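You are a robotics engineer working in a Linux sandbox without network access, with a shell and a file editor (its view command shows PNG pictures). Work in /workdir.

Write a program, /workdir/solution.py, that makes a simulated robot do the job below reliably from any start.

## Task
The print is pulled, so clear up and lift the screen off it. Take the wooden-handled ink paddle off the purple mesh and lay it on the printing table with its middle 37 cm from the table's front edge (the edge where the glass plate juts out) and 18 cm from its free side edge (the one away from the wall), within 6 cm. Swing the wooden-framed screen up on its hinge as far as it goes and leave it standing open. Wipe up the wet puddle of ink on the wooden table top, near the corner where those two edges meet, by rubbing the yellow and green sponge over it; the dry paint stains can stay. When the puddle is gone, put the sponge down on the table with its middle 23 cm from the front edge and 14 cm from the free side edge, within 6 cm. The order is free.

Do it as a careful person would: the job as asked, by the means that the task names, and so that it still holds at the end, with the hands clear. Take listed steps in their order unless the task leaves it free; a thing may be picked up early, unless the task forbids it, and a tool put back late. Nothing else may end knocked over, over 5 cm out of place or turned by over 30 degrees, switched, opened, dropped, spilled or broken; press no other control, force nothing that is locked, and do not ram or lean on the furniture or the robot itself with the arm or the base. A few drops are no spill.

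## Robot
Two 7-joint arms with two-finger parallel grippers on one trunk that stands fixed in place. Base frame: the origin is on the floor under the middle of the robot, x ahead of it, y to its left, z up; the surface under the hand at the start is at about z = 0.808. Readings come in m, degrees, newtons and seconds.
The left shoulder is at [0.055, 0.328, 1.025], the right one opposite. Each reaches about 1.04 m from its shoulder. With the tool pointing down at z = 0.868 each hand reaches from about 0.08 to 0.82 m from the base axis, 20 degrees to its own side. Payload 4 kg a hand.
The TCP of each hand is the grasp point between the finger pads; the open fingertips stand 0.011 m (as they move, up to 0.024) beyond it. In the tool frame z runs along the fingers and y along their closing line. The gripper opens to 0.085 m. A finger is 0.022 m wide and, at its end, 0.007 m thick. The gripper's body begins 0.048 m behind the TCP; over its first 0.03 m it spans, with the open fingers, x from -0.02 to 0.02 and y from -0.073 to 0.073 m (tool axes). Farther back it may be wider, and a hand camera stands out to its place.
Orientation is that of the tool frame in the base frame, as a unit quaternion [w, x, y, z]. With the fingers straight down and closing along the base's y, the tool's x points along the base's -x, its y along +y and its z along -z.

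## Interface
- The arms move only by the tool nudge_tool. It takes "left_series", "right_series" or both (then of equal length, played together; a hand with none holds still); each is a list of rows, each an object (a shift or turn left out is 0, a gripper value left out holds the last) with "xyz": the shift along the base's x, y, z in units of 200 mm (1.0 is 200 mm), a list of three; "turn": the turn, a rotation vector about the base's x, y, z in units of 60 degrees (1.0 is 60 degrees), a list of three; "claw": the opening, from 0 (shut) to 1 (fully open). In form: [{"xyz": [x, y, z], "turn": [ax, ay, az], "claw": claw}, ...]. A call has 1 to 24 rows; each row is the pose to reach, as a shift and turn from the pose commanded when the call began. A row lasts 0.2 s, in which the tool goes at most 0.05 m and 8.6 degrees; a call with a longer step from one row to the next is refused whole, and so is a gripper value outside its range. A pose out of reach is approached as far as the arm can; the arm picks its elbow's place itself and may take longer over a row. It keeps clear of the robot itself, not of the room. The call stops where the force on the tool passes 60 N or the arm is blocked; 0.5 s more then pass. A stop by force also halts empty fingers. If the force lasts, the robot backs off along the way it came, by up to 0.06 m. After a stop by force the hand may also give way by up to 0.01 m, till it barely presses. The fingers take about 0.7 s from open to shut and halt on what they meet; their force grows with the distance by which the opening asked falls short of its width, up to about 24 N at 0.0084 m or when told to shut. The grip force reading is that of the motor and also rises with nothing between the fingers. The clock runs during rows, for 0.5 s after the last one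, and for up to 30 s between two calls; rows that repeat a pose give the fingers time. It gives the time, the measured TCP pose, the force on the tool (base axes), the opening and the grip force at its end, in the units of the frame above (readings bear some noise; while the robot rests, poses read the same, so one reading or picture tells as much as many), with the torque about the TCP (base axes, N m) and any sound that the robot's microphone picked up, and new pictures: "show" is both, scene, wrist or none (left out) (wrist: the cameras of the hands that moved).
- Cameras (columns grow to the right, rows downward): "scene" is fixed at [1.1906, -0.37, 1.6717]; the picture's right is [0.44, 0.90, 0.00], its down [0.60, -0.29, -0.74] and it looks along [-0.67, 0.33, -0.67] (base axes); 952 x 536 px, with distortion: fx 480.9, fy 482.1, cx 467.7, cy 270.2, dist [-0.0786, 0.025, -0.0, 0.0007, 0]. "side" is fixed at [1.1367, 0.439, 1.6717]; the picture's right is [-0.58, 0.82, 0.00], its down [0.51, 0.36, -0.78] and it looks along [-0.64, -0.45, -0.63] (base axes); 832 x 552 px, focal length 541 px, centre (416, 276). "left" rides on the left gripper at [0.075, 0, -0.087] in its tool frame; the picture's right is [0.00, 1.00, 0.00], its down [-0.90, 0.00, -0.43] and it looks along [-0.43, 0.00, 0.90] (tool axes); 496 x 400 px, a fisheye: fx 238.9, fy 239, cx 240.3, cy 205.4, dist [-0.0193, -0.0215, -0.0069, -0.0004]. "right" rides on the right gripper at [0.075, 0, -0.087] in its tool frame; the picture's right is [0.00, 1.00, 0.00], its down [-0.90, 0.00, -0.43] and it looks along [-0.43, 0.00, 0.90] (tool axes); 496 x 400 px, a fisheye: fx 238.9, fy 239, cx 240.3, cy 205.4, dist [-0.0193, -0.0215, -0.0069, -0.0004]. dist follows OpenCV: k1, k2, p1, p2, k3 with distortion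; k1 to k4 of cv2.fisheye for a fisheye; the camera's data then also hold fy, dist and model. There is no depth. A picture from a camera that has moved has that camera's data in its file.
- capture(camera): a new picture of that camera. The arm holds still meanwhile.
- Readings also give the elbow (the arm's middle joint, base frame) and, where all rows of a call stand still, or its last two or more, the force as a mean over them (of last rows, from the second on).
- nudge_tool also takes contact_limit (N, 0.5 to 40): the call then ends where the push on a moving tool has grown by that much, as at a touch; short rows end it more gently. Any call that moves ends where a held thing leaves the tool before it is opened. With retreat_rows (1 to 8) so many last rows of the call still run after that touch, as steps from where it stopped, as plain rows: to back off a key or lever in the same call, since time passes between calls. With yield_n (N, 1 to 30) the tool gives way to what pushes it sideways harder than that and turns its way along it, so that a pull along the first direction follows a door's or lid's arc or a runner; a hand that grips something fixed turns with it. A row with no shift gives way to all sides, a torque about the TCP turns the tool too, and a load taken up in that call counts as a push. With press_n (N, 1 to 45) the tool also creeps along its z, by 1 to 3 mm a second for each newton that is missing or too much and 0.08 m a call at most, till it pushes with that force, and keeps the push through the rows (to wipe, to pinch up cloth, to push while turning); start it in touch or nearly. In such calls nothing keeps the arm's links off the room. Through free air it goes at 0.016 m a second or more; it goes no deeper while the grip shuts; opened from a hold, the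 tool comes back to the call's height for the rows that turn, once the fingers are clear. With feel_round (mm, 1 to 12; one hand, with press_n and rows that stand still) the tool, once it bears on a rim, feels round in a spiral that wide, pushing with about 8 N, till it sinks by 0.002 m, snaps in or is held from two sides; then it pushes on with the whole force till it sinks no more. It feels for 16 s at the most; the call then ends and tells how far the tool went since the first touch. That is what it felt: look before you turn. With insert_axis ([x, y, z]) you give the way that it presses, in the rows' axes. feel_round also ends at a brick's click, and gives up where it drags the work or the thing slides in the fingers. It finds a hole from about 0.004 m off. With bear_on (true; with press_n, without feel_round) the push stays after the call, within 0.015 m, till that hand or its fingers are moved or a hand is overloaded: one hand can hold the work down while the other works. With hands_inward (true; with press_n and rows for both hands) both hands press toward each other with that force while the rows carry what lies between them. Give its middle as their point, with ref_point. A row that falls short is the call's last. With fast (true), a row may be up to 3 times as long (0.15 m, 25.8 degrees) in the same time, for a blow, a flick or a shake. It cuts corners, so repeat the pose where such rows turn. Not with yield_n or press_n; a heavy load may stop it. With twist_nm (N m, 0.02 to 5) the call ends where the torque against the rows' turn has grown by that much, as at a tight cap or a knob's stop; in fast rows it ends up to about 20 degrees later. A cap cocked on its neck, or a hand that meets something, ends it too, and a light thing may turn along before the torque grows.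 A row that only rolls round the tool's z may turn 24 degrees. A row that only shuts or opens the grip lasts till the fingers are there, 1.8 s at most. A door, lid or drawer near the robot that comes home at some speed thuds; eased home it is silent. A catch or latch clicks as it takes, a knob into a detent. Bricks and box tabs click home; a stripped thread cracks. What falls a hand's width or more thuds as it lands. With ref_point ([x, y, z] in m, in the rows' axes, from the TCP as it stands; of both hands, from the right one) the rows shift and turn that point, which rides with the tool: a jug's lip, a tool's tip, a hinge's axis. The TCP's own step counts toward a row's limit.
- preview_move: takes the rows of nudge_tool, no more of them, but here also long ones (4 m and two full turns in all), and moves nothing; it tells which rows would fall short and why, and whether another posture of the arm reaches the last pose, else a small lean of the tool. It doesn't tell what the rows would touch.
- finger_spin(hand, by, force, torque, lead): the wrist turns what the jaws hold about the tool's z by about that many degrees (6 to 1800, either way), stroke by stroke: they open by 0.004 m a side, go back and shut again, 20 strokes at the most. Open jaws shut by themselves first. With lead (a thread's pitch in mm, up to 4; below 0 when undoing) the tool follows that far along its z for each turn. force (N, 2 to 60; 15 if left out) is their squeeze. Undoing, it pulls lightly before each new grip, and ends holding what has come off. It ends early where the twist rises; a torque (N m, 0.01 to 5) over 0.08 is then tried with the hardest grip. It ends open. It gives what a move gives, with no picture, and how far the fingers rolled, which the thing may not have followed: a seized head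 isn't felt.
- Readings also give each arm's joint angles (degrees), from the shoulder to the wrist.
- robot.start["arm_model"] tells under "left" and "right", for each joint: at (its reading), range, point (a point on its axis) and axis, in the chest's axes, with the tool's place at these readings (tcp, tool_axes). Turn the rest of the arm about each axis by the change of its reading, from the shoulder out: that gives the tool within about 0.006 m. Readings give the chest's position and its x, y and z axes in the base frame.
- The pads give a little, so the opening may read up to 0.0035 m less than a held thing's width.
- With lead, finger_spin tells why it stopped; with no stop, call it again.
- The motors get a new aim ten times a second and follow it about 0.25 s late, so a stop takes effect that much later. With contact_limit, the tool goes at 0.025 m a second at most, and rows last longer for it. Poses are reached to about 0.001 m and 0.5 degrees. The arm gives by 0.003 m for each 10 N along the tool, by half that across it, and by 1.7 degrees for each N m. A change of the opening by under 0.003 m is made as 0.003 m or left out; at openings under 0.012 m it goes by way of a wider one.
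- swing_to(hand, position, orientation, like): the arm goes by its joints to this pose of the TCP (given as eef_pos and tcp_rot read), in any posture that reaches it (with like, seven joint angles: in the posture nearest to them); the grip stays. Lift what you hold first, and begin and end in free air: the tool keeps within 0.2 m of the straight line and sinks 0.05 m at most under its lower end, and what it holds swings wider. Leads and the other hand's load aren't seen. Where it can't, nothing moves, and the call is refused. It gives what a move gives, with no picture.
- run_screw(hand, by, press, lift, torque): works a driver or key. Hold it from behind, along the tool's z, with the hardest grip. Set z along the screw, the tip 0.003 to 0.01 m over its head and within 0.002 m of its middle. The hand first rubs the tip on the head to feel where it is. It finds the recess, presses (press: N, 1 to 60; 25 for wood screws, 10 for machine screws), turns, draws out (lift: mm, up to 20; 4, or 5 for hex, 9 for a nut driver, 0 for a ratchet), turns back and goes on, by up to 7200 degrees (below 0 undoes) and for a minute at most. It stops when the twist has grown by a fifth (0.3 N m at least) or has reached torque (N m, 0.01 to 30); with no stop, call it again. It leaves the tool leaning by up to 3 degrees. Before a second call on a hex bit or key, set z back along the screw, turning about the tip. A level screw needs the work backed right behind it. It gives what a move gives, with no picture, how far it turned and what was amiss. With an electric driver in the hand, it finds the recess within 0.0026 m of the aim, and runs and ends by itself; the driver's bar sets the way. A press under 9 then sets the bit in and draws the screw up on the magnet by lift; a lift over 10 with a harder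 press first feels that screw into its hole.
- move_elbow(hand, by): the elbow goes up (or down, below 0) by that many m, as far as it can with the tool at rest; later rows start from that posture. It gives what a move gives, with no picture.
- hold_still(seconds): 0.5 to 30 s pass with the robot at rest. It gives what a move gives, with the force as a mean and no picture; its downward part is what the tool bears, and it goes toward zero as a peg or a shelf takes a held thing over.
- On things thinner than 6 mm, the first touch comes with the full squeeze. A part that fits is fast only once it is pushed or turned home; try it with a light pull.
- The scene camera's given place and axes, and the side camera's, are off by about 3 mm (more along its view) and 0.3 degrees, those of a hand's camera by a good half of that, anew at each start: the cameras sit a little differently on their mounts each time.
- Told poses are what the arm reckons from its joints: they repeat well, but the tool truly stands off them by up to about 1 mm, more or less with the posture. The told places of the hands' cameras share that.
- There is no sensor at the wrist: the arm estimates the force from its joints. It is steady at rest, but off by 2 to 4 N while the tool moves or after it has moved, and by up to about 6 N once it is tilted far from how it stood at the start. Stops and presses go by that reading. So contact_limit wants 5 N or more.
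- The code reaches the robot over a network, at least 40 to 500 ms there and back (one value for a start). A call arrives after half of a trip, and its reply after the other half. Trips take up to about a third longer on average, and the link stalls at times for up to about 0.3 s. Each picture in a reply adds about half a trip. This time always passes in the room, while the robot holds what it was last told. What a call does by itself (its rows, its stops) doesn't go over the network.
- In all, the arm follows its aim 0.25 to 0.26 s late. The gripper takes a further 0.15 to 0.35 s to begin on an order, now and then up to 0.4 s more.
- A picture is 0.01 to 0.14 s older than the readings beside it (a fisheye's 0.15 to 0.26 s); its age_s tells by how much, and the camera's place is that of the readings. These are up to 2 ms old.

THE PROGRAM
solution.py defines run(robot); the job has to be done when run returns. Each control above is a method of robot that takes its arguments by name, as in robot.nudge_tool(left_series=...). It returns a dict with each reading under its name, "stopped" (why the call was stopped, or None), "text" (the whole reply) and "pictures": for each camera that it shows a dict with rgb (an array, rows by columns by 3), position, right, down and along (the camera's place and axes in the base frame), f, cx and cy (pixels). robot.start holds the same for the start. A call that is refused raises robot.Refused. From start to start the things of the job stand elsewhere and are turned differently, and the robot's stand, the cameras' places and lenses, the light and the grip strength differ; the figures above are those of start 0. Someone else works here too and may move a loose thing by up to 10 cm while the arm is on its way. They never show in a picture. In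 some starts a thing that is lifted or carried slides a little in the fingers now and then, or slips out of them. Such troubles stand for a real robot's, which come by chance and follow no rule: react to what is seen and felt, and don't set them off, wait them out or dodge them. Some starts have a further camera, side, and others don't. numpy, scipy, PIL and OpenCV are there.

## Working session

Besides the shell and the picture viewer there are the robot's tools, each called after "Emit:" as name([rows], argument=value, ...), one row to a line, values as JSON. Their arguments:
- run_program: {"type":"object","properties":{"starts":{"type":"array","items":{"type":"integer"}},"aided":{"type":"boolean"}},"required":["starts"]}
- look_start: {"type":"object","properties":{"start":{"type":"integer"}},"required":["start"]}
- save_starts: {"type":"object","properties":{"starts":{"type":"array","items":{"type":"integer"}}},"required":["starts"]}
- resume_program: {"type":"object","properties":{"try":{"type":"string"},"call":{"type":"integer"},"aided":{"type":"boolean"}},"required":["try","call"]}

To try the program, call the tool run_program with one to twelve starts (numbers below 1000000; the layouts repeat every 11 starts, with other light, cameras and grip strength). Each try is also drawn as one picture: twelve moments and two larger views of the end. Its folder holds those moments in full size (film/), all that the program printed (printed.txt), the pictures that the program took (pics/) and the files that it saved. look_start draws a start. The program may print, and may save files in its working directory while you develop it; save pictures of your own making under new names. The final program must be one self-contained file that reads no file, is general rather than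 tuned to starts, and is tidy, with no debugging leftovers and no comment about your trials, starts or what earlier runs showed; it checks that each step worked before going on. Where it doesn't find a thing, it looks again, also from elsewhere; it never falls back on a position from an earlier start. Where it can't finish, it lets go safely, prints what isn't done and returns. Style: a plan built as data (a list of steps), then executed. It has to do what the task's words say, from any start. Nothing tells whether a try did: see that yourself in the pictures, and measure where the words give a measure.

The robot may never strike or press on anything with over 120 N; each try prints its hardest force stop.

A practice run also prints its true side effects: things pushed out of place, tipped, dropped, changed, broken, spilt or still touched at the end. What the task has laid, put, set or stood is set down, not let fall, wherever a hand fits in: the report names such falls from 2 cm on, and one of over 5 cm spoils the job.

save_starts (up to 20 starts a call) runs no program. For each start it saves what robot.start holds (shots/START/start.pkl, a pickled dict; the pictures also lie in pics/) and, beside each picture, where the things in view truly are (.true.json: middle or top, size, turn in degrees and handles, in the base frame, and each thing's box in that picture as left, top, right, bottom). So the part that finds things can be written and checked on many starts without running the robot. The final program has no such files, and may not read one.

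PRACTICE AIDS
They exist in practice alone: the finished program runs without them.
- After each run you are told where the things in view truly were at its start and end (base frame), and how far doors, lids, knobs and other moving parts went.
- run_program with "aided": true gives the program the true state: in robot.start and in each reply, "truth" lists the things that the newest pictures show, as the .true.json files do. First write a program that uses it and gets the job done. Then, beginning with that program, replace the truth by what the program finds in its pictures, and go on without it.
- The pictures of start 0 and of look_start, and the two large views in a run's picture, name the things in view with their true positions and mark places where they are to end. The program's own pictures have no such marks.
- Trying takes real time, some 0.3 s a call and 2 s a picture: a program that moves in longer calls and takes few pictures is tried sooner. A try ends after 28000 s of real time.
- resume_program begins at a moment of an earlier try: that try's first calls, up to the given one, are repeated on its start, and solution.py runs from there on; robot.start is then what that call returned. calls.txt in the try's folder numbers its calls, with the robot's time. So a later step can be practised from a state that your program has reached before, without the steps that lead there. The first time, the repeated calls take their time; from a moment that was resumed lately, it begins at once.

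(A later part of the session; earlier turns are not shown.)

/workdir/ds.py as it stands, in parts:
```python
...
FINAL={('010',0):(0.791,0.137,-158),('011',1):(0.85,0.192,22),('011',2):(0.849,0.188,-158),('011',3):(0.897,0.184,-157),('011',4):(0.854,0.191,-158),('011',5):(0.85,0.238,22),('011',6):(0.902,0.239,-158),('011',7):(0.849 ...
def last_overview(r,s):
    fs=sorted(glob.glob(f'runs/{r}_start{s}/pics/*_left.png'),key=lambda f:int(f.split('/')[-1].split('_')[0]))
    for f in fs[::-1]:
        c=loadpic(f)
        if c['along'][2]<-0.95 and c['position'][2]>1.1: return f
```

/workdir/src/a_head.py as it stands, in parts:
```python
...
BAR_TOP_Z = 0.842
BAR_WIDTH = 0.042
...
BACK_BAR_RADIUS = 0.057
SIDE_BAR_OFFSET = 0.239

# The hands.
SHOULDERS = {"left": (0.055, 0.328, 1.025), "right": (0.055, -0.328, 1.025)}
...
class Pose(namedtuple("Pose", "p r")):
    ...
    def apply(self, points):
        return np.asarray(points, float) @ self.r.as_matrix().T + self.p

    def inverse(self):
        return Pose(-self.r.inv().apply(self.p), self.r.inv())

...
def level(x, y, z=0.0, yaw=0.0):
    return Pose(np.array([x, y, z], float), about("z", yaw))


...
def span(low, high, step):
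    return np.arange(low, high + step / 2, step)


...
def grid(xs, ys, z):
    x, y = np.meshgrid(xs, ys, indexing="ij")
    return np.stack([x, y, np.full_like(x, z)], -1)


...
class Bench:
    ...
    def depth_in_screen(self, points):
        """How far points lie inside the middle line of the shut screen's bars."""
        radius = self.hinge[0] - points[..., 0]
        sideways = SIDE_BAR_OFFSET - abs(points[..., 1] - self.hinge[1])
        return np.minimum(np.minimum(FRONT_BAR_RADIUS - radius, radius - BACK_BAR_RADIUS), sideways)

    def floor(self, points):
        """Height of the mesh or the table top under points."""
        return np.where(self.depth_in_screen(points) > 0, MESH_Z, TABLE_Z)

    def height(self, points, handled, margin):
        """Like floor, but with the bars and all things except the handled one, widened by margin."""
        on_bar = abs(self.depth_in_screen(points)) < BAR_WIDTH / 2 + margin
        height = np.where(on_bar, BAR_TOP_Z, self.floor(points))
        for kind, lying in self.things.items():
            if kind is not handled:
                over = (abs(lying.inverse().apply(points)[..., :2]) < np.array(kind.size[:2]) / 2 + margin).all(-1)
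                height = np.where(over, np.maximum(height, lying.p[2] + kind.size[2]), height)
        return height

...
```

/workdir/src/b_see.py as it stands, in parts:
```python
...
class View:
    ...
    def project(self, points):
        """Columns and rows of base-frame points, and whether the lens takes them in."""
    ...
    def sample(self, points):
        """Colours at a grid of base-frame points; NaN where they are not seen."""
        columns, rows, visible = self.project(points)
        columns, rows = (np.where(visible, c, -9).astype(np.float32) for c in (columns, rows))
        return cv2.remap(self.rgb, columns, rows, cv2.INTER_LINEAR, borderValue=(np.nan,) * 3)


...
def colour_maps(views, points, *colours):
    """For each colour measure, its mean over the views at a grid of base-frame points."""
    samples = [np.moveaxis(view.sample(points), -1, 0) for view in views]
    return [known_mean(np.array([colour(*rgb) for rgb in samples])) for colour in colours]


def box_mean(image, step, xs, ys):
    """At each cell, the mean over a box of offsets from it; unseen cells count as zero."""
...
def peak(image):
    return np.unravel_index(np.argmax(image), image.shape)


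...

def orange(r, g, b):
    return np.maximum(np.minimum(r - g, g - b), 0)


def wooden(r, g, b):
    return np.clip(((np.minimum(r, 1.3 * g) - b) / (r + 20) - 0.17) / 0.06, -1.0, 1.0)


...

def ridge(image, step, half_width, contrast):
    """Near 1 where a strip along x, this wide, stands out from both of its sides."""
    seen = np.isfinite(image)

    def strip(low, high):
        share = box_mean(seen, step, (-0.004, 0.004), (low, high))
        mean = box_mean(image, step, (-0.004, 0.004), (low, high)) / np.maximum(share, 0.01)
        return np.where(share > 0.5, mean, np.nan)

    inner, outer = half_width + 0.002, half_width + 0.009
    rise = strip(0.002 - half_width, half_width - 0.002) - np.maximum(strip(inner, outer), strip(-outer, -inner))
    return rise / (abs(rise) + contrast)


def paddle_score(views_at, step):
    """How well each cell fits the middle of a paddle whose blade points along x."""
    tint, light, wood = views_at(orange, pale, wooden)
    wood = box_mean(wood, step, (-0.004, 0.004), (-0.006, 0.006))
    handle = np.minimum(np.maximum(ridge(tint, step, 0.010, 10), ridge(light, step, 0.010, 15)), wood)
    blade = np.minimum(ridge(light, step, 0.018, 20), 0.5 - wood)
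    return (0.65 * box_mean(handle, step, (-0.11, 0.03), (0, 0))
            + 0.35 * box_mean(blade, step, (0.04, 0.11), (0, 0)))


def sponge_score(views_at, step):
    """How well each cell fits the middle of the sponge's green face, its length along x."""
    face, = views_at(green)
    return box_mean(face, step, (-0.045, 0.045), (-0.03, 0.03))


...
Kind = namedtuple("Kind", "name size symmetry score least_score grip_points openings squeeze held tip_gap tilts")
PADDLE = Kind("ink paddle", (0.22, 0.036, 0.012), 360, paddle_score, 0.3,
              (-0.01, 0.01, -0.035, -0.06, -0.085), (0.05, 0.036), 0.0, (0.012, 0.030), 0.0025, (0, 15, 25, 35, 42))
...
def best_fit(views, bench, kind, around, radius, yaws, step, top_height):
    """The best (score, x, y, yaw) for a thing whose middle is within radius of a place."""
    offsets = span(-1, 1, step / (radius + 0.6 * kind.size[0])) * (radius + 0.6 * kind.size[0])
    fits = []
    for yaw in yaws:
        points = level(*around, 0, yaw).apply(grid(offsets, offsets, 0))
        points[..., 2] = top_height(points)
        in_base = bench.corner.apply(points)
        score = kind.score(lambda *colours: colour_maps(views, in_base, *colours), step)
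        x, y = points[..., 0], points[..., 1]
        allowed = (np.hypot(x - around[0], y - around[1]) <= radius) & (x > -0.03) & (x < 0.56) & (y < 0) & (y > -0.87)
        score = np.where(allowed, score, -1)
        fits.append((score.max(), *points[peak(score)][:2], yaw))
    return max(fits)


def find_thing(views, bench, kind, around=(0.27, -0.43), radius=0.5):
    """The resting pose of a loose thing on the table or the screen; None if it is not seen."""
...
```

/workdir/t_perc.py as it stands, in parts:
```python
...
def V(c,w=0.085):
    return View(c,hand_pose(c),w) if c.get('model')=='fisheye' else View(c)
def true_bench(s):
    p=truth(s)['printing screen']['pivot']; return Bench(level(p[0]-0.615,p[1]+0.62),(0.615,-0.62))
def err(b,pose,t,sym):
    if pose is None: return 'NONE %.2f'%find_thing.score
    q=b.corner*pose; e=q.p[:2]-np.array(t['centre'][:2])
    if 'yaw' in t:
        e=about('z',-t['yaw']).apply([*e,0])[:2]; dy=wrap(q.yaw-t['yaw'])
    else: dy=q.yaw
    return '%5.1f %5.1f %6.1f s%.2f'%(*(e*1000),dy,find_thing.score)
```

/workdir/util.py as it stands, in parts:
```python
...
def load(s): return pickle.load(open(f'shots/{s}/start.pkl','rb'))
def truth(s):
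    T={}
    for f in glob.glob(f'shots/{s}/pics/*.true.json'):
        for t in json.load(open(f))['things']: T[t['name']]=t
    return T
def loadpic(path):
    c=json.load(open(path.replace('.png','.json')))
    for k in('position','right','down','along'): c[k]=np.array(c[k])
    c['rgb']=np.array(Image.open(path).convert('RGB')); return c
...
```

```bash
cd /workdir && cat t7.py t_perc.py ds.py; ls; ls runs* 2>/dev/null | head -40; nproc
```

```text
from ds import *
import itertools
def fp(views,b,x,y):
    # best score away from the true paddle
    global paddle_score
    best=(-1,)
    step=0.004
    for yaw in np.arange(0,360,6):
        offs=span(-0.63,0.63,step); pts=level(0.27,-0.43,0,yaw).apply(grid(offs,offs,0)); pts[...,2]=b.floor(pts)+0.012
        ib=b.corner.apply(pts); sc=paddle_score(lambda *c:colour_maps(views,ib,*c),step)
        X,Y=pts[...,0],pts[...,1]
        ok=(X>-0.03)&(X<0.56)&(Y<0)&(Y>-0.87)&(np.hypot(ib[...,0]-x,ib[...,1]-y)>0.17)
        sc=np.where(ok,sc,-1); best=max(best,(round(sc.max(),2),*pts[peak(sc)][:2].round(2),yaw))
    return ' '.join(str(v) for v in best)
if sys.argv[1]=='table':
  for (r,s),(x,y,yaw) in FINAL.items():
    f=last_overview(r,s); v=V(loadpic(f)); b=true_bench(s); t={'centre':[x,y],'yaw':yaw}
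    print(s,err(b,find_thing([v],b,PADDLE),t,360),'| fp',fp([v],b,x,y))
else:
  for s in [0,2,3,8,9,12,17,21,23,27,29,37]:
    d=load(s); t=truth(s)['ink paddle']; b=true_bench(s)
    L=V(loadpic(f'runs/009_start{s}/pics/005_left.png')); R=V(loadpic(f'runs/009_start{s}/pics/006_right.png')); H=V(loadpic(f'runs/009_start{s}/pics/007_right.png'),0.051); C=V(d['pictures']['scene'])
    pc=b.corner.inverse().apply(t['centre'])[:2]
    print(s,err(b,find_thing([L,R],b,PADDLE),t,360),'| H',err(b,find_thing([H],b,PADDLE,pc,0.13),t,360),'| C',err(b,find_thing([C],b,PADDLE),t,360),'| fp',fp([L,R],b,*t['centre'][:2]),'| fpC',fp([C],b,*t['centre'][:2]))
import sys,time,glob
from util import *
src=open('src/a_head.py').read()+open('src/b_see.py').read()
exec(src)
def hand_pose(c):
    # tool pose from nominal mount
    A=np.array([c['right'],c['down'],c['along']]).T
    M=np.array([[0,1,0],[-0.9026,0,-0.4305],[-0.4305,0,0.9026]]).T
    R=Rotation.from_matrix(A@M.T)
    return Pose(np.array(c['position'])-R.apply([0.075,0,-0.087]),R)
def V(c,w=0.085):
    return View(c,hand_pose(c),w) if c.get('model')=='fisheye' else View(c)
def true_bench(s):
    p=truth(s)['printing screen']['pivot']; return Bench(level(p[0]-0.615,p[1]+0.62),(0.615,-0.62))
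def err(b,pose,t,sym):
    if pose is None: return 'NONE %.2f'%find_thing.score
    q=b.corner*pose; e=q.p[:2]-np.array(t['centre'][:2])
    if 'yaw' in t:
        e=about('z',-t['yaw']).apply([*e,0])[:2]; dy=wrap(q.yaw-t['yaw'])
    else: dy=q.yaw
    return '%5.1f %5.1f %6.1f s%.2f'%(*(e*1000),dy,find_thing.score)
from t_perc import *
FINAL={('010',0):(0.791,0.137,-158),('011',1):(0.85,0.192,22),('011',2):(0.849,0.188,-158),('011',3):(0.897,0.184,-157),('011',4):(0.854,0.191,-158),('011',5):(0.85,0.238,22),('011',6):(0.902,0.239,-158),('011',7):(0.849,0.193,-158),('011',8):(0.8,0.186,-157),('011',9):(0.901,0.239,-158)}
def last_overview(r,s):
    fs=sorted(glob.glob(f'runs/{r}_start{s}/pics/*_left.png'),key=lambda f:int(f.split('/')[-1].split('_')[0]))
    for f in fs[::-1]:
        c=loadpic(f)
        if c['along'][2]<-0.95 and c['position'][2]>1.1: return f
a.txt
b.txt
build.py
ds.py
e1.py
ik1.py
kin.py
lib_exp.py
m_a.png
m_b.png
mont.py
o.png
o1.py
o2.png
o2.py
pics
runs
shots
show_truth.py
solution.py
src
start0
t1.py
t2.py
t3.py
t4.py
t5.py
t6.py
t7.py
t_perc.py
util.py
002_start0
003_start0
005_start0
006_start0
007_start3
008_start1
008_start10
009_start0
009_start12
009_start17
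009_start2
009_start21
009_start23
009_start27
009_start29
009_start3
009_start37
009_start8
009_start9
010_start0
011_start1
011_start10
011_start2
011_start3
011_start4
011_start5
011_start6
011_start7
011_start8
011_start9
2
```

```bash
cd /workdir && python - <<'E'
s=open('src/b_see.py').read()
old="    handle = np.minimum(np.maximum(ridge(tint, step, 0.010, 10), ridge(light, step, 0.010, 15)), wood)\n"
new="    handle = np.maximum(ridge(tint, step, 0.010, 10), np.minimum(ridge(light, step, 0.010, 15), wood))\n"
assert old in s
open('src/b_see.py','w').write(s.replace(old,new))
E
(time python t7.py table > a.txt) 2>&1 | grep real & (time python t7.py mesh > b.txt) 2>&1 | grep real; wait; cat a.txt b.txt
```

```text
real	0m39.402s
real	1m51.143s
0   0.7  -3.4   -1.0 s0.77 | fp 0.27 0.33 -0.01 12
1  -1.9   3.2   -1.0 s0.76 | fp 0.28 0.05 -0.43 186
2   0.2   0.3   -1.8 s0.75 | fp 0.25 0.2 -0.22 6
3  -2.1   0.3   -2.4 s0.77 | fp 0.27 0.28 -0.43 0
4   1.1  -4.5   -1.8 s0.78 | fp 0.28 0.21 -0.21 6
5  -0.3   1.1   -0.3 s0.80 | fp 0.28 -0.01 -0.23 156
6  -2.0   0.4   -1.4 s0.79 | fp 0.26 0.21 -0.22 6
7   1.0  -5.1   -3.6 s0.60 | fp 0.27 0.18 -0.24 24
8  -4.7  -2.0   -2.0 s0.72 | fp 0.27 0.38 -0.01 24
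9   0.6  -0.7    0.5 s0.76 | fp 0.37 0.36 -0.01 78
0  -7.0  -2.0    0.4 s0.67 | H  -1.0   2.0   -0.4 s0.73 | C   2.0  -2.0   -0.4 s0.70 | fp 0.27 -0.01 -0.63 264 | fpC 0.27 0.12 -0.38 6
2  -2.6  -2.8   -0.1 s0.46 | H   1.1   2.9    0.6 s0.55 | C  -3.3   3.3    0.6 s0.75 | fp 0.31 0.2 -0.01 6 | fpC 0.38 0.55 -0.81 102
3  -2.4  -3.6    0.2 s0.72 | H  -6.0  -1.1    0.2 s0.75 | C  54.4   9.4    0.6 s0.45 | fp 0.28 -0.02 -0.48 270 | fpC 0.3 0.03 -0.24 150
8   1.7  -2.6   -0.4 s0.65 | H  -4.9   0.2   -1.1 s0.62 | C   4.4  -4.6   -0.7 s0.73 | fp 0.26 0.37 -0.01 18 | fpC 0.36 0.33 -0.4 186
9  -0.7  -2.2    1.9 s0.55 | H  -7.1   0.5   -0.4 s0.79 | C -12.9   4.3   -0.8 s0.67 | fp 0.42 0.36 -0.38 180 | fpC 0.39 0.55 -0.73 90
12  -0.7  -4.4   -1.5 s0.42 | H   0.9  -0.1    0.0 s0.73 | C  -1.2   3.8   -0.4 s0.67 | fp 0.28 0.18 -0.01 6 | fpC 0.35 0.56 -0.72 90
17  -1.3  -2.6   -0.5 s0.74 | H  -5.0   1.9   -0.1 s0.54 | C   0.5   8.5   -0.9 s0.68 | fp 0.33 -0.01 -0.63 96 | fpC 0.25 0.12 -0.38 6
21   0.3  -0.7   -0.4 s0.69 | H   2.9  -1.1   -0.8 s0.73 | C  -7.2  -6.1   -0.4 s0.75 | fp 0.3 0.37 -0.23 66 | fpC 0.33 0.56 -0.74 90
23  -1.2   3.8   -0.4 s0.52 | H  -3.1   0.9    0.0 s0.60 | C  -2.8  -6.2   -0.8 s0.75 | fp 0.29 0.29 -0.86 0 | fpC 0.33 0.34 -0.37 174
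27  -1.3   5.1   -0.9 s0.72 | H  -3.0   3.0   -0.5 s0.75 | C NONE -0.00 | fp 0.35 0.35 -0.38 180 | fpC 0.51 0.36 -0.4 180
29  -5.0  -2.8    0.3 s0.68 | H  -2.1  -0.1   -0.1 s0.75 | C -11.0   3.1   -0.5 s0.78 | fp 0.41 0.36 -0.38 180 | fpC 0.36 0.56 -0.72 90
37   3.2   0.8   -0.5 s0.70 | H  -5.1  -1.8   -0.9 s0.71 | C  -7.8   1.2   -0.1 s0.75 | fp 0.31 0.43 -0.38 0 | fpC 0.39 0.16 -0.39 0
```

```bash
cd /workdir && cat > t8.py <<'E'
from ds import *
rows=[]
for s in [2,9,12,23,27,3,17]:
    d=load(s); t=truth(s)['ink paddle']; b=true_bench(s)
    L=V(loadpic(f'runs/009_start{s}/pics/005_left.png')); R=V(loadpic(f'runs/009_start{s}/pics/006_right.png')); H=V(loadpic(f'runs/009_start{s}/pics/007_right.png'),0.051); C=V(d['pictures']['scene'])
    vs=[L,R,H,C]
    if 'side' in d['pictures']: vs.append(V(d['pictures']['side']))
    pc=b.corner.inverse().apply(t['centre'])[:2]
    print(s,' | '.join(err(b,find_thing([v],b,PADDLE,pc,0.05),t,360) for v in vs))
    pts=level(*t['centre'][:2],0,t['yaw']).apply(grid(span(-0.14,0.14,0.001),span(-0.05,0.05,0.001),0.822))
    ims=[np.nan_to_num(v.sample(pts)).astype('u1').transpose(1,0,2) for v in vs]
    while len(ims)<5: ims.append(ims[0]*0)
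    rows.append(np.hstack(ims))
cv2.imwrite('o.png',np.vstack(rows)[...,::-1])
E
python t8.py
```

```text
2  -3.2  -5.7    0.2 s0.55 |  -2.9   2.2   -0.1 s0.35 |   1.1   2.9    0.6 s0.55 |  -2.9   3.3    0.6 s0.75 |  -3.9   4.2   -0.1 s0.72
9  -1.6  -5.9    1.5 s0.53 |   1.8  -2.0   -1.9 s0.57 |  -7.1   0.5   -0.4 s0.79 | -12.9   4.7   -0.8 s0.67 | -20.9   3.3  175.9 s0.40
12   2.7  -7.0   -1.5 s0.46 |  -2.9  -1.1    0.0 s0.53 |   0.9  -0.1    0.0 s0.73 |  -0.7   3.1   -0.4 s0.67 |  -1.1   0.9   -0.4 s0.79
23   0.3   6.0   -0.7 s0.54 |  -3.1   1.9   -0.4 s0.53 |  -3.1   0.9    0.0 s0.60 |  -2.3  -5.7   -0.4 s0.75 |   2.9   1.1    0.0 s0.79
27  -0.1   5.9   -0.9 s0.73 |  -3.0   3.0   -0.1 s0.72 |  -3.0   3.0   -0.5 s0.75 |  59.9   6.7    0.3 s0.43 |   0.9  -0.1   -0.5 s0.52
3  -4.9  -4.1    0.6 s0.69 |   0.0  -2.1   -0.1 s0.75 |  -6.0  -1.1    0.2 s0.75 |  55.9   9.0    1.0 s0.44 |  -9.0  -1.2   -0.1 s0.61
17   0.0  -4.1   -0.9 s0.73 |  -3.0  -1.1   -0.5 s0.75 |  -5.0   1.9   -0.1 s0.54 |  -0.2   8.9   -0.9 s0.68 |   2.9   0.0   -0.5 s0.68
```

View /workdir/o.png

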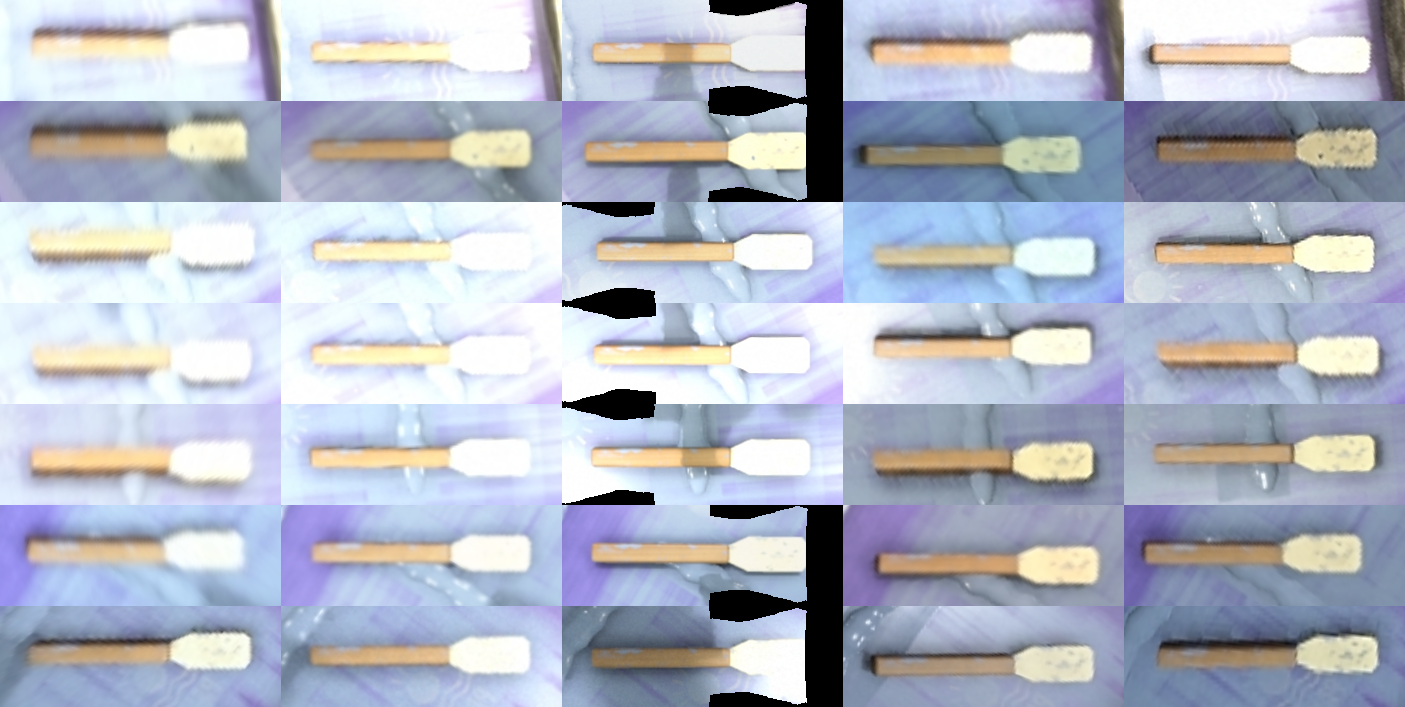

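```bash
cd /workdir && cat > t9.py <<'E'
from ds import *
import t_perc, itertools
CASES=[]
for (r,s),(x,y,yaw) in FINAL.items():
    CASES.append((f'T{s}',[V(loadpic(last_overview(r,s)))],true_bench(s),{'centre':[x,y],'yaw':yaw},True))
for s in [0,2,3,8,9,12,17,21,23,27,29,37]:
    d=load(s); t=truth(s)['ink paddle']; b=true_bench(s)
    L=V(loadpic(f'runs/009_start{s}/pics/005_left.png')); R=V(loadpic(f'runs/009_start{s}/pics/006_right.png')); H=V(loadpic(f'runs/009_start{s}/pics/007_right.png'),0.051); C=V(d['pictures']['scene'])
    CASES+= [(f'LR{s}',[L,R],b,t,True),(f'H{s}',[H],b,t,False),(f'C{s}',[C],b,t,True)]
def warm(r,g,b): return np.maximum(np.minimum(r,1.3*g)-b,0)
def warm2(r,g,b): return np.maximum(np.minimum(r,g)-b,0)
def strips(image,step):
    seen=np.isfinite(image)
    def strip(low, high):
        share = box_mean(seen, step, (-0.004, 0.004), (low, high))
        mean = box_mean(image, step, (-0.004, 0.004), (low, high)) / np.maximum(share, 0.01)
        return np.where(share > 0.5, mean, np.nan)
    return strip
def ridge2(image,step,hw,contrast):
    st=strips(image,step)
    rise=np.minimum(st(hw-0.008,hw-0.002)-st(hw+0.002,hw+0.009),st(0.002-hw,0.008-hw)-st(-hw-0.009,-hw-0.002))
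    return rise/(abs(rise)+contrast)
def comb(h,b,step): return 0.65*box_mean(h,step,(-0.11,0.03),(0,0))+0.35*box_mean(b,step,(0.04,0.11),(0,0))
def A(va,step):
    w,l=va(warm,pale); return comb(ridge(w,step,0.010,15),ridge2(l,step,0.018,20),step)
def B(va,step):
    w,l,wood=va(warm,pale,wooden); wood=box_mean(wood,step,(-0.004,0.004),(-0.006,0.006))
    return comb(np.maximum(ridge(w,step,0.010,15),np.minimum(ridge(l,step,0.010,15),wood)),ridge2(l,step,0.018,20),step)
def C_(va,step):
    w,l=va(warm2,pale); return comb(ridge(w,step,0.010,10),ridge2(l,step,0.018,20),step)
def fp(score,views,b,x,y):
    best=(-1,); step=0.004
    for yaw in np.arange(0,360,6):
        offs=span(-0.6,0.6,step); pts=level(0.27,-0.43,0,yaw).apply(grid(offs,offs,0)); pts[...,2]=b.floor(pts)+0.012
        ib=b.corner.apply(pts); sc=score(lambda *c:colour_maps(views,ib,*c),step)
        X,Y=pts[...,0],pts[...,1]
        ok=(X>-0.03)&(X<0.56)&(Y<0)&(Y>-0.87)&(np.hypot(ib[...,0]-x,ib[...,1]-y)>0.17)
        sc=np.where(ok,sc,-1); best=max(best,(round(sc.max(),2),*pts[peak(sc)][:2].round(2)))
    return '%.2f(%5.2f %5.2f)'%best
if __name__=='__main__':
  score=globals()[sys.argv[1]]
  K=PADDLE._replace(score=score,least_score=0)
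  for n,vs,b,t,dofp in CASES:
    pc=b.corner.inverse().apply([*t['centre'][:2],0])[:2]
    print('%-5s'%n,err(b,find_thing(vs,b,K,pc,0.1),t,360),fp(score,vs,b,*t['centre'][:2]) if dofp else ' '*17,flush=True)
E
python t9.py A > a.txt & python t9.py B > b.txt; wait; paste a.txt b.txt
```

```text
T0     -2.3  -3.7   -1.0 s0.62 0.33( 0.02 -0.14)	T0      0.7  -2.8   -1.0 s0.77 0.38( 0.02 -0.14)
T1     -1.7   4.3   -1.7 s0.48 0.33( 0.21 -0.43)	T1     -1.9   3.8   -0.6 s0.76 0.37( 0.19 -0.43)
T2     -1.0  -0.8   -1.4 s0.47 0.31( 0.20 -0.22)	T2      1.0  -0.0   -2.1 s0.75 0.36( 0.20 -0.22)
T3     -2.0  -0.7   -2.0 s0.69 0.30( 0.21 -0.43)	T3     -1.0   0.2   -2.4 s0.77 0.35( 0.19 -0.43)
T4     -0.3  -5.8   -1.4 s0.61 0.36( 0.21 -0.22)	T4      1.7  -5.1   -2.1 s0.78 0.38( 0.21 -0.22)
T5      0.0   2.2   -1.4 s0.63 0.28( 0.02 -0.14)	T5      1.0   1.0    0.1 s0.80 0.34( 0.02 -0.14)
T6     -2.0  -0.8   -1.8 s0.70 0.33( 0.20 -0.22)	T6     -1.0  -0.9   -1.7 s0.79 0.36( 0.20 -0.22)
T7     -3.3  -2.9   -1.0 s0.43 0.29( 0.19 -0.43)	T7      1.7  -4.1   -3.6 s0.59 0.35( 0.19 -0.43)
T8     -3.9  -3.3   -1.2 s0.52 0.31( 0.21 -0.43)	T8     -3.3  -2.7   -2.4 s0.71 0.38( 0.16 -0.43)
T9      0.7  -3.0   -1.0 s0.73 0.29( 0.36 -0.01)	T9      1.8  -2.0   -1.0 s0.79 0.35( 0.36 -0.01)
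LR0    -6.0  -3.0    0.0 s0.73 0.40(-0.00 -0.63)	LR0    -6.0  -3.0    0.0 s0.73 0.40(-0.00 -0.63)
H0      0.0   1.0   -0.8 s0.77                  	H0      0.0   1.0   -0.8 s0.77                  
C0      2.0  -1.0   -0.4 s0.74 0.31( 0.17 -0.38)	C0      2.0  -1.0   -0.4 s0.74 0.31( 0.17 -0.38)
LR2    -2.1  -2.9   -0.5 s0.61 0.31(-0.01 -0.70)	LR2    -2.1  -2.9   -0.5 s0.61 0.35( 0.17 -0.01)
H2      1.2   3.0    1.0 s0.62                  	H2      1.2   3.0    1.0 s0.62                  
C2     -2.9   2.1    0.3 s0.78 0.50(-0.01 -0.67)	C2     -2.9   2.1    0.3 s0.78 0.50(-0.01 -0.67)
LR3    -1.9  -3.0    0.2 s0.77 0.38(-0.01 -0.64)	LR3    -1.9  -3.0    0.2 s0.77 0.38(-0.01 -0.64)
H3     -3.0  -1.1    0.6 s0.79                  	H3     -3.0  -1.1    0.6 s0.79                  
C3      4.8   9.1    0.6 s0.82 0.37(-0.03 -0.54)	C3      4.8   9.1    0.6 s0.82 0.39(-0.02 -0.76)
LR8     1.9  -2.2   -1.1 s0.72 0.43(-0.00 -0.63)	LR8     1.9  -2.2   -1.1 s0.72 0.43(-0.00 -0.63)
H8     -4.0   0.2   -1.1 s0.69                  	H8     -4.0   0.2   -1.1 s0.69                  
C8      5.8  -5.3   -1.1 s0.80 0.36(-0.03 -0.57)	C8      5.8  -5.3   -1.1 s0.80 0.41(-0.03 -0.77)
LR9    -1.2  -4.8   -0.0 s0.75 0.37(-0.01 -0.62)	LR9    -1.2  -4.8   -0.0 s0.75 0.42( 0.35 -0.38)
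H9     -6.0   0.4   -0.4 s0.83                  	H9     -6.0   0.4   -0.4 s0.83                  
C9    -12.8   3.8   -0.4 s0.72 0.44( 0.55 -0.73)	C9    -12.8   3.8   -0.4 s0.73 0.44( 0.55 -0.73)
LR12   -0.2  -4.2    0.8 s0.58 0.30(-0.00 -0.66)	LR12   -0.2  -4.2    0.8 s0.58 0.31( 0.17 -0.01)
H12     1.0  -0.8    0.4 s0.79                  	H12     1.0  -0.8    0.4 s0.79                  
C12     0.2   4.2    0.0 s0.75 0.37( 0.56 -0.72)	C12     0.2   4.2    0.0 s0.75 0.37( 0.56 -0.72)
LR17   -0.9  -3.1   -1.3 s0.78 0.40(-0.01 -0.60)	LR17   -0.9  -3.1   -1.3 s0.78 0.40(-0.01 -0.60)
H17    -3.0   1.0   -0.9 s0.58                  	H17    -3.0   1.0   -0.9 s0.58                  
C17     0.9   9.0   -0.9 s0.73 0.29( 0.34 -0.14)	C17     0.9   9.0   -0.9 s0.73 0.30( 0.34 -0.14)
LR21   -0.0  -0.2   -0.4 s0.75 0.38(-0.01 -0.64)	LR21   -0.0  -0.2   -0.4 s0.75 0.38(-0.01 -0.64)
H21     5.0  -1.2   -0.4 s0.79                  	H21     5.0  -1.2   -0.4 s0.79                  
C21    -6.4  -5.8   -0.8 s0.78 0.39( 0.56 -0.74)	C21    -6.4  -5.8   -0.8 s0.78 0.39( 0.56 -0.74)
LR23   -0.2   4.0   -0.4 s0.66 0.31(-0.01 -0.67)	LR23   -0.2   4.0   -0.4 s0.66 0.36( 0.16 -0.01)
H23    -1.0   2.0   -0.4 s0.72                  	H23    -1.0   2.0   -0.4 s0.72                  
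C23    -2.3  -5.8   -1.1 s0.79 0.43(-0.01 -0.61)	C23    -2.3  -5.8   -1.1 s0.79 0.43(-0.01 -0.61)
LR27   -1.1   5.0   -0.5 s0.77 0.48(-0.01 -0.63)	LR27   -1.1   5.0   -0.5 s0.77 0.48(-0.01 -0.63)
H27    -2.1   3.0   -0.5 s0.80                  	H27    -2.1   3.0   -0.5 s0.80                  
C27    -1.1   6.9   -0.5 s0.82 0.41( 0.18 -0.39)	C27    -1.1   6.9   -0.5 s0.82 0.48( 0.35 -0.40)
LR29   -3.9  -3.1    0.6 s0.72 0.45(-0.00 -0.63)	LR29   -3.9  -3.1    0.6 s0.72 0.45(-0.00 -0.63)
H29    -1.0   0.0   -0.1 s0.79                  	H29    -1.0   0.0   -0.1 s0.79                  
C29   -10.1   2.9   -0.1 s0.82 0.40(-0.03 -0.50)	C29   -10.1   2.9   -0.1 s0.82 0.40(-0.03 -0.50)
LR37    4.0   0.9   -0.5 s0.77 0.44(-0.00 -0.63)	LR37    4.0   0.9   -0.5 s0.77 0.44(-0.00 -0.63)
H37    -2.1  -2.0   -0.9 s0.75                  	H37    -2.1  -2.0   -0.9 s0.75                  
C37    -8.0   0.2   -0.1 s0.78 0.38(-0.03 -0.61)	C37    -8.0   0.2   -0.1 s0.78 0.39(-0.03 -0.61)
```

```bash
cd /workdir && python - <<'E'
s=open('src/b_see.py').read()
s=s.replace('''def orange(r, g, b):
    return np.maximum(np.minimum(r - g, g - b), 0)


def wooden(r, g, b):
    return np.clip(((np.minimum(r, 1.3 * g) - b) / (r + 20) - 0.17) / 0.06, -1.0, 1.0)
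''','''def warm(r, g, b):
    return np.maximum(np.minimum(r, 1.3 * g) - b, 0)


def wooden(r, g, b):
    return np.clip((warm(r, g, b) / (r + 20) - 0.17) / 0.06, -1.0, 1.0)
''')
a=s.index('def ridge('); b=s.index('def sponge_score')
s=s[:a]+'''def ridge(image, step, half_width, contrast):
    """Near 1 where both margins of a strip along x, this wide, stand out from what lies beside them."""
    seen = np.isfinite(image)

    def strip(side, low, high):
        ys = sorted(side * (half_width + offset) for offset in (low, high))
        share = box_mean(seen, step, (-0.004, 0.004), ys)
        mean = box_mean(image, step, (-0.004, 0.004), ys) / np.maximum(share, 0.01)
        return np.where(share > 0.5, mean, np.nan)

    rise = np.minimum(*(strip(side, -0.009, -0.002) - strip(side, 0.002, 0.009) for side in (-1, 1)))
    return rise / (abs(rise) + contrast)


def paddle_score(views_at, step):
    """How well each cell fits the middle of a paddle whose blade points along x."""
    tint, light, wood = views_at(warm, pale, wooden)
    wood = box_mean(wood, step, (-0.004, 0.004), (-0.006, 0.006))
    handle = np.maximum(ridge(tint, step, 0.010, 15), np.minimum(ridge(light, step, 0.010, 15), wood))
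    blade = ridge(light, step, 0.018, 20)
    return (0.65 * box_mean(handle, step, (-0.11, 0.03), (0, 0))
            + 0.35 * box_mean(blade, step, (0.04, 0.11), (0, 0)))


'''+s[b:]
old=s[s.index("        x, y = points[..., 0], points[..., 1]\n        allowed"):s.index("        fits.append((score.max(), *points[peak(score)][:2], yaw))")]
new='''        along_bar = box_mean(bench.on_bar(points, 0.005), step, np.array([-0.5, 0.5]) * kind.size[0], (0, 0)) > 0.7
        on_table = ((points[..., :2] > WORKING_AREA[0]) & (points[..., :2] < WORKING_AREA[1])).all(-1)
        nearby = np.linalg.norm(points[..., :2] - around, axis=-1) <= radius
        score = np.where(nearby & on_table & ~along_bar, score, -1)
'''
s=s.replace(old,new)
s=s.replace('paddle_score, 0.3,','paddle_score, 0.43,')
open('src/b_see.py','w').write(s)
s=open('src/a_head.py').read()
s=s.replace('''    def floor(self, points):''','''    def on_bar(self, points, margin):
        return abs(self.depth_in_screen(points)) < BAR_WIDTH / 2 + margin

    def floor(self, points):''')
s=s.replace('''        on_bar = abs(self.depth_in_screen(points)) < BAR_WIDTH / 2 + margin
        height = np.where(on_bar, BAR_TOP_Z, self.floor(points))
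''','''        height = np.where(self.on_bar(points, margin), BAR_TOP_Z, self.floor(points))
''')
s=s.replace('''SIDE_BAR_OFFSET = 0.239
''','''SIDE_BAR_OFFSET = 0.239
WORKING_AREA = ((0.0, -0.87), (0.56, 0.0))
''')
open('src/a_head.py','w').write(s)
E
cat > t10.py <<'E'
from t9 import *
K=PADDLE._replace(least_score=0)
def fp2(views,b,t):
    # hide the true paddle, then search the whole table
    import copy
    vs=[]
    for v in views:
        w=copy.copy(v); w.rgb=v.rgb.copy()
        pts=level(*t['centre'][:2],0.815,t['yaw']).apply([(x,y,0) for x in(-0.14,0.14) for y in(-0.04,0.04)])
        px=np.stack(v.project(pts)[:2],-1).astype(np.int32); m=np.zeros(v.rgb.shape[:2],'u1'); cv2.fillConvexPoly(m,cv2.convexHull(px),1); w.rgb[m>0]=np.nan; vs.append(w)
    p=find_thing(vs,b,K)
    return 'fp %.2f %s'%(find_thing.score, None if p is None else p.p[:2].round(2))
for n,vs,b,t,dofp in CASES[int(sys.argv[1])::2]:
    pc=b.corner.inverse().apply([*t['centre'][:2],0])[:2]
    print('%-5s'%n,err(b,find_thing(vs,b,K) if dofp else find_thing(vs,b,K,pc,0.13),t,360),fp2(vs,b,t) if dofp else '',flush=True)
E
python t10.py 0 > a.txt & python t10.py 1 > b.txt; wait; paste a.txt b.txt
```

```text
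T0      0.5  -3.2   -1.0 s0.77 fp 0.37 [ 0.14 -0.42]	T1     -1.7   3.5   -0.6 s0.76 fp 0.42 [ 0.17 -0.43]
T2      0.6  -0.9   -1.8 s0.74 fp 0.38 [ 0.01 -0.18]	T3     -1.4   0.4   -2.0 s0.77 fp 0.40 [ 0.17 -0.43]
T4      1.1  -5.5   -1.4 s0.79 fp 0.42 [ 0.18 -0.43]	T5      0.7   2.1    0.1 s0.80 fp 0.36 [ 0.02 -0.18]
T6     -1.2  -1.6   -1.8 s0.79 fp 0.34 [ 0.14 -0.42]	T7      2.0  -5.2   -3.3 s0.59 fp 0.38 [ 0.14 -0.42]
T8     -3.5  -3.1   -2.0 s0.70 fp 0.39 [ 0.14 -0.43]	T9      1.8  -2.5   -0.6 s0.80 fp 0.47 [ 0.36 -0.03]
LR0    -5.0  -2.0   -0.8 s0.72 fp 0.37 [ 0.02 -0.15]	H0     -1.0   1.0   -0.7 s0.76 
C0      2.0  -1.0   -0.4 s0.73 fp 0.32 [ 0.27 -0.15]	LR2    -1.5  -0.9   -1.3 s0.60 fp 0.33 [ 0.16 -0.01]
H2      1.2   3.9    0.6 s0.61 	C2     -2.4   3.2   -0.1 s0.77 fp 0.18 [ 0.35 -0.4 ]
LR3    -1.4  -2.6   -0.5 s0.75 fp 0.28 [ 0.05 -0.26]	H3     -4.0  -1.1    0.2 s0.78 
C3      5.4   9.6   -0.1 s0.81 fp 0.16 [ 0.24 -0.4 ]	LR8     2.6  -2.6   -1.1 s0.72 fp 0.38 [ 0.37 -0.01]
H8     -2.9   1.1   -1.9 s0.68 	C8      5.5  -3.7   -1.9 s0.79 fp 0.38 [ 0.34 -0.41]
LR9    -0.3  -2.5   -1.5 s0.74 fp 0.39 [ 0.3 -0. ]	H9     -7.9   0.3   -0.8 s0.82 
C9    -11.9   4.1   -1.1 s0.70 fp 0.29 [ 0.56 -0.86]	LR12    0.4  -2.6   -0.4 s0.57 fp 0.34 [ 0.41 -0.01]
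H12     1.1   0.1   -0.4 s0.78 	C12     0.8   3.6   -0.4 s0.73 fp 0.31 [ 0.54 -0.84]
LR17   -0.4  -2.6   -2.0 s0.77 fp 0.32 [ 0.05 -0.26]	H17    -3.1   1.0   -0.9 s0.57 
C17     1.6   9.4   -1.6 s0.70 fp 0.35 [ 0.27 -0.15]	LR21    1.0  -0.9   -0.4 s0.74 fp 0.35 [ 0.38 -0.2 ]
H21     4.9  -0.3   -0.8 s0.77 	C21    -5.2  -6.5   -1.1 s0.78 fp 0.28 [ 0.2  -0.15]
LR23   -1.2   2.6    0.4 s0.65 fp 0.35 [ 0.15 -0.01]	H23    -1.1   2.1   -0.4 s0.71 
C23    -1.6  -5.2   -1.5 s0.78 fp 0.20 [ 0.21 -0.37]	LR27   -1.3   5.1   -0.1 s0.77 fp 0.32 [ 0.39 -0.32]
H27    -2.0   3.0   -0.5 s0.79 	C27    -0.4   6.1   -0.1 s0.81 fp -0.31 None
LR29   -3.9  -1.8    0.3 s0.71 fp 0.40 [ 0.35 -0.01]	H29    -0.9   1.0   -0.5 s0.78 
C29   -10.0   3.1   -0.5 s0.81 fp 0.30 [ 0.4 -0.3]	LR37    4.2   0.8   -0.5 s0.76 fp 0.37 [ 0.16 -0.01]
H37    -3.1  -1.9   -0.9 s0.75 	C37    -5.7   1.0   -0.9 s0.77 fp 0.32 [ 0.13 -0.03]
```

```bash
cd /workdir && cat > t11.py <<'E'
from t_perc import *
exec(open('src/c_move.py').read())
for s in range(11):
    T=truth(s); b=true_bench(s)
    k=[n for n in T if 'sponge' in n][0]; t=T[k]; pc=b.corner.inverse().apply(t['centre'])
    p=T['ink paddle']; pp=b.corner.inverse().apply(p['centre'])
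    print(s,b.corner.p[:2].round(2),'sponge',pc.round(3),t.get('yaw'),t.get('size'),'| paddle',pp[:2].round(3),p['yaw'])
print(list(T)); 
for n in T: print(n,T[n])
E
python t11.py; for s in 3 7 8 9 10; do echo == $s; grep -n -m12 -E "locate sponge|drag|close sponge|transfer" runs/011_start$s/log.txt; done
```

```text
0 [0.43 0.32] sponge [ 0.269 -0.113  0.816] None None | paddle [ 0.299 -0.557] -90.0
1 [0.48 0.37] sponge [ 0.397 -0.249  0.816] None None | paddle [ 0.276 -0.59 ] 27.0
2 [0.48 0.37] sponge [ 0.247 -0.163  0.816] None None | paddle [ 0.145 -0.604] -172.0
3 [0.53 0.37] sponge [ 0.229 -0.23   0.816] None None | paddle [ 0.277 -0.565] -121.0
4 [0.48 0.37] sponge [ 0.22  -0.304  0.816] None None | paddle [ 0.31  -0.506] 134.0
5 [0.48 0.42] sponge [ 0.369 -0.236  0.816] None None | paddle [ 0.297 -0.56 ] 5.0
6 [0.53 0.42] sponge [ 0.316 -0.111  0.816] None None | paddle [ 0.179 -0.587] 143.0
7 [0.48 0.37] sponge [ 0.327 -0.267  0.816] None None | paddle [ 0.256 -0.621] -109.0
8 [0.43 0.37] sponge [ 0.257 -0.312  0.816] None None | paddle [ 0.149 -0.551] 111.0
9 [0.53 0.42] sponge [ 0.341 -0.082  0.816] None None | paddle [ 0.338 -0.59 ] -147.0
10 [0.53 0.37] sponge [ 0.418 -0.18   0.816] None None | paddle [ 0.152 -0.519] 63.0
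['ink paddle', 'left side of the printing table', 'printing screen', 'sponge']
ink paddle {'name': 'ink paddle', 'centre': [0.682, -0.149, 0.816], 'size': [0.22, 0.036, 0.012], 'yaw': 63.0, 'tilt': 0, 'foot_top_z': [0.81, 0.822], 'box': [44, 246, 101, 288]}
left side of the printing table {'name': 'left side of the printing table', 'top': [0.76, 0.19, 0.8], 'size': [0.32, 0.4], 'yaw': -90.0}
printing screen {'name': 'printing screen', 'centre': [0.819, -0.253, 0.825], 'handles': [[0.521, -0.15, 0.829], [0.55, -0.015, 0.829]], 'moves': 'turns', 'axis': [0.0, 1.0, 0.0], 'pivot': [1.145, -0.25, 0.832], 'now': -0.0, 'shut_open': [0.0, 68.0], 'box': [-5, 207, 132, 357]}
sponge {'name': 'sponge', 'centre': [0.948, 0.19, 0.816], 'corners': [[0.99, 0.224, 0.817], [0.933, 0.242, 0.803], [0.906, 0.156, 0.803], [0.963, 0.138, 0.803]], 'top_z': 0.832, 'box': [175, 326, 211, 347]}
== 3
8:locate sponge table [ 0.227 -0.228  0.8  ] base [0.7585 0.1394] yaw 61.3 pitch 0 score 0.99
10:transfer left grip [-0.011  0.     0.033] yaw 62 tilt 30 0.085 -> [ 0.23 -0.14  0.8 ] 20
12:close sponge table [ 0.23  -0.228  0.8  ] base [0.7607 0.1392] yaw 61.3 pitch 0 score 1.00
14:close sponge table [ 0.229 -0.227  0.8  ] base [0.7598 0.1397] yaw 60.5 pitch 0 score 1.00
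15:drag [ 0.223 -0.226  0.852] [ 0.224 -0.138  0.852]
22:locate sponge table [ 0.232 -0.144  0.8  ] base [0.7635 0.2233] yaw 60.1 pitch 0 score 0.99
24:transfer left grip [-0.006  0.     0.032] yaw 60 tilt 15 0.085 -> [ 0.23 -0.14  0.8 ] 20
26:close sponge table [ 0.233 -0.142  0.8  ] base [0.7645 0.225 ] yaw 60.1 pitch 0 score 0.99
27:transfer left grip [-0.006  0.     0.032] yaw 60 tilt 15 0.085 -> [ 0.23 -0.14  0.8 ] 20
57:locate sponge table [ 0.229 -0.143  0.8  ] base [0.7605 0.2245] yaw 19.9 pitch 0 score 0.95
62:transfer right grip [0.    0.    0.029] yaw 60 tilt 25 0.05 -> [ 0.17 -0.54  0.81] 148
65:transfer right grip [0.    0.    0.029] yaw 60 tilt 25 0.05 -> [ 0.17 -0.54  0.81] 148
== 7
8:locate sponge table [ 0.326 -0.269  0.8  ] base [0.8073 0.1045] yaw 85.8 pitch 0 score 0.99
11:close sponge table [ 0.325 -0.269  0.8  ] base [0.8063 0.1045] yaw 85.8 pitch 0 score 1.00
12:drag [ 0.319 -0.267  0.852] [ 0.23  -0.146  0.852]
19:locate sponge None 0.00
20:locate sponge None 0.00
21:locate sponge None 0.00
22:locate sponge None 0.00
23:locate sponge None 0.00
26:locate sponge None 0.00
27:locate sponge None 0.00
28:locate sponge None 0.00
29:locate sponge None 0.00
== 8
8:locate sponge table [ 0.256 -0.311  0.8  ] base [0.688 0.057] yaw -0.4 pitch 0 score 0.96
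11:close sponge table [ 0.257 -0.308  0.8  ] base [0.689 0.06 ] yaw 0.4 pitch 0 score 1.00
12:drag [ 0.251 -0.306  0.852] [ 0.227 -0.157  0.852]
19:locate sponge table [ 0.233 -0.166  0.8  ] base [0.6651 0.2019] yaw -3.4 pitch 0 score 0.91
21:transfer left grip [0.   0.   0.03] yaw -3 tilt 0 0.085 -> [ 0.23 -0.14  0.8 ] 20
23:close sponge table [ 0.233 -0.163  0.8  ] base [0.6655 0.2049] yaw 178.1 pitch 0 score 1.00
24:transfer left grip [0.   0.   0.03] yaw -2 tilt 0 0.085 -> [ 0.23 -0.14  0.8 ] 20
53:locate sponge table [ 0.228 -0.14   0.8  ] base [0.6602 0.2283] yaw 19.9 pitch 0 score 0.88
59:transfer left grip [-0.004  0.     0.029] yaw -69 tilt 15 0.05 -> [ 0.37 -0.18  0.8 ] -158
62:transfer left grip [-0.004 -0.     0.029] yaw -69 tilt 15 0.05 -> [ 0.37 -0.18  0.8 ] -158
75:transfer left grip [-0.004  0.     0.029] yaw -52 tilt 15 0.05 -> [ 0.37 -0.18  0.8 ] -158
78:transfer left grip [-0.004  0.     0.029] yaw -52 tilt 15 0.05 -> [ 0.37 -0.18  0.8 ] -158
== 9
8:locate sponge table [ 0.336 -0.081  0.8  ] base [0.868 0.339] yaw 89.2 pitch 0 score 0.99
11:close sponge table [ 0.338 -0.081  0.8  ] base [0.87   0.3391] yaw 88.9 pitch 0 score 1.00
12:drag [ 0.326 -0.081  0.852] [ 0.218 -0.14   0.852]
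19:locate sponge None 0.00
20:locate sponge None 0.44
21:locate sponge None 0.00
22:locate sponge None 0.00
23:locate sponge None -0.55
26:locate sponge None 0.00
27:locate sponge None 0.00
28:locate sponge None 0.00
29:locate sponge None 0.00
== 10
8:locate sponge table [ 0.417 -0.179  0.8  ] base [0.9479 0.1871] yaw 71.3 pitch 0 score 0.86
11:close sponge table [ 0.417 -0.176  0.8  ] base [0.9485 0.1901] yaw 72.5 pitch 0 score 0.99
12:drag [ 0.401 -0.174  0.851] [ 0.254 -0.145  0.851]
19:locate sponge None 0.14
20:locate sponge table [ 0.361 -0.164  0.8  ] base [0.8926 0.2023] yaw 86.0 pitch 0 score 0.66
23:close sponge None -0.01
27:locate sponge None 0.14
28:locate sponge table [ 0.361 -0.164  0.8  ] base [0.8923 0.2023] yaw 86.0 pitch 0 score 0.65
31:close sponge None -0.01
35:locate sponge None 0.14
36:locate sponge table [ 0.361 -0.165  0.8  ] base [0.8922 0.2014] yaw 86.0 pitch 0 score 0.65
39:close sponge None -0.01
```

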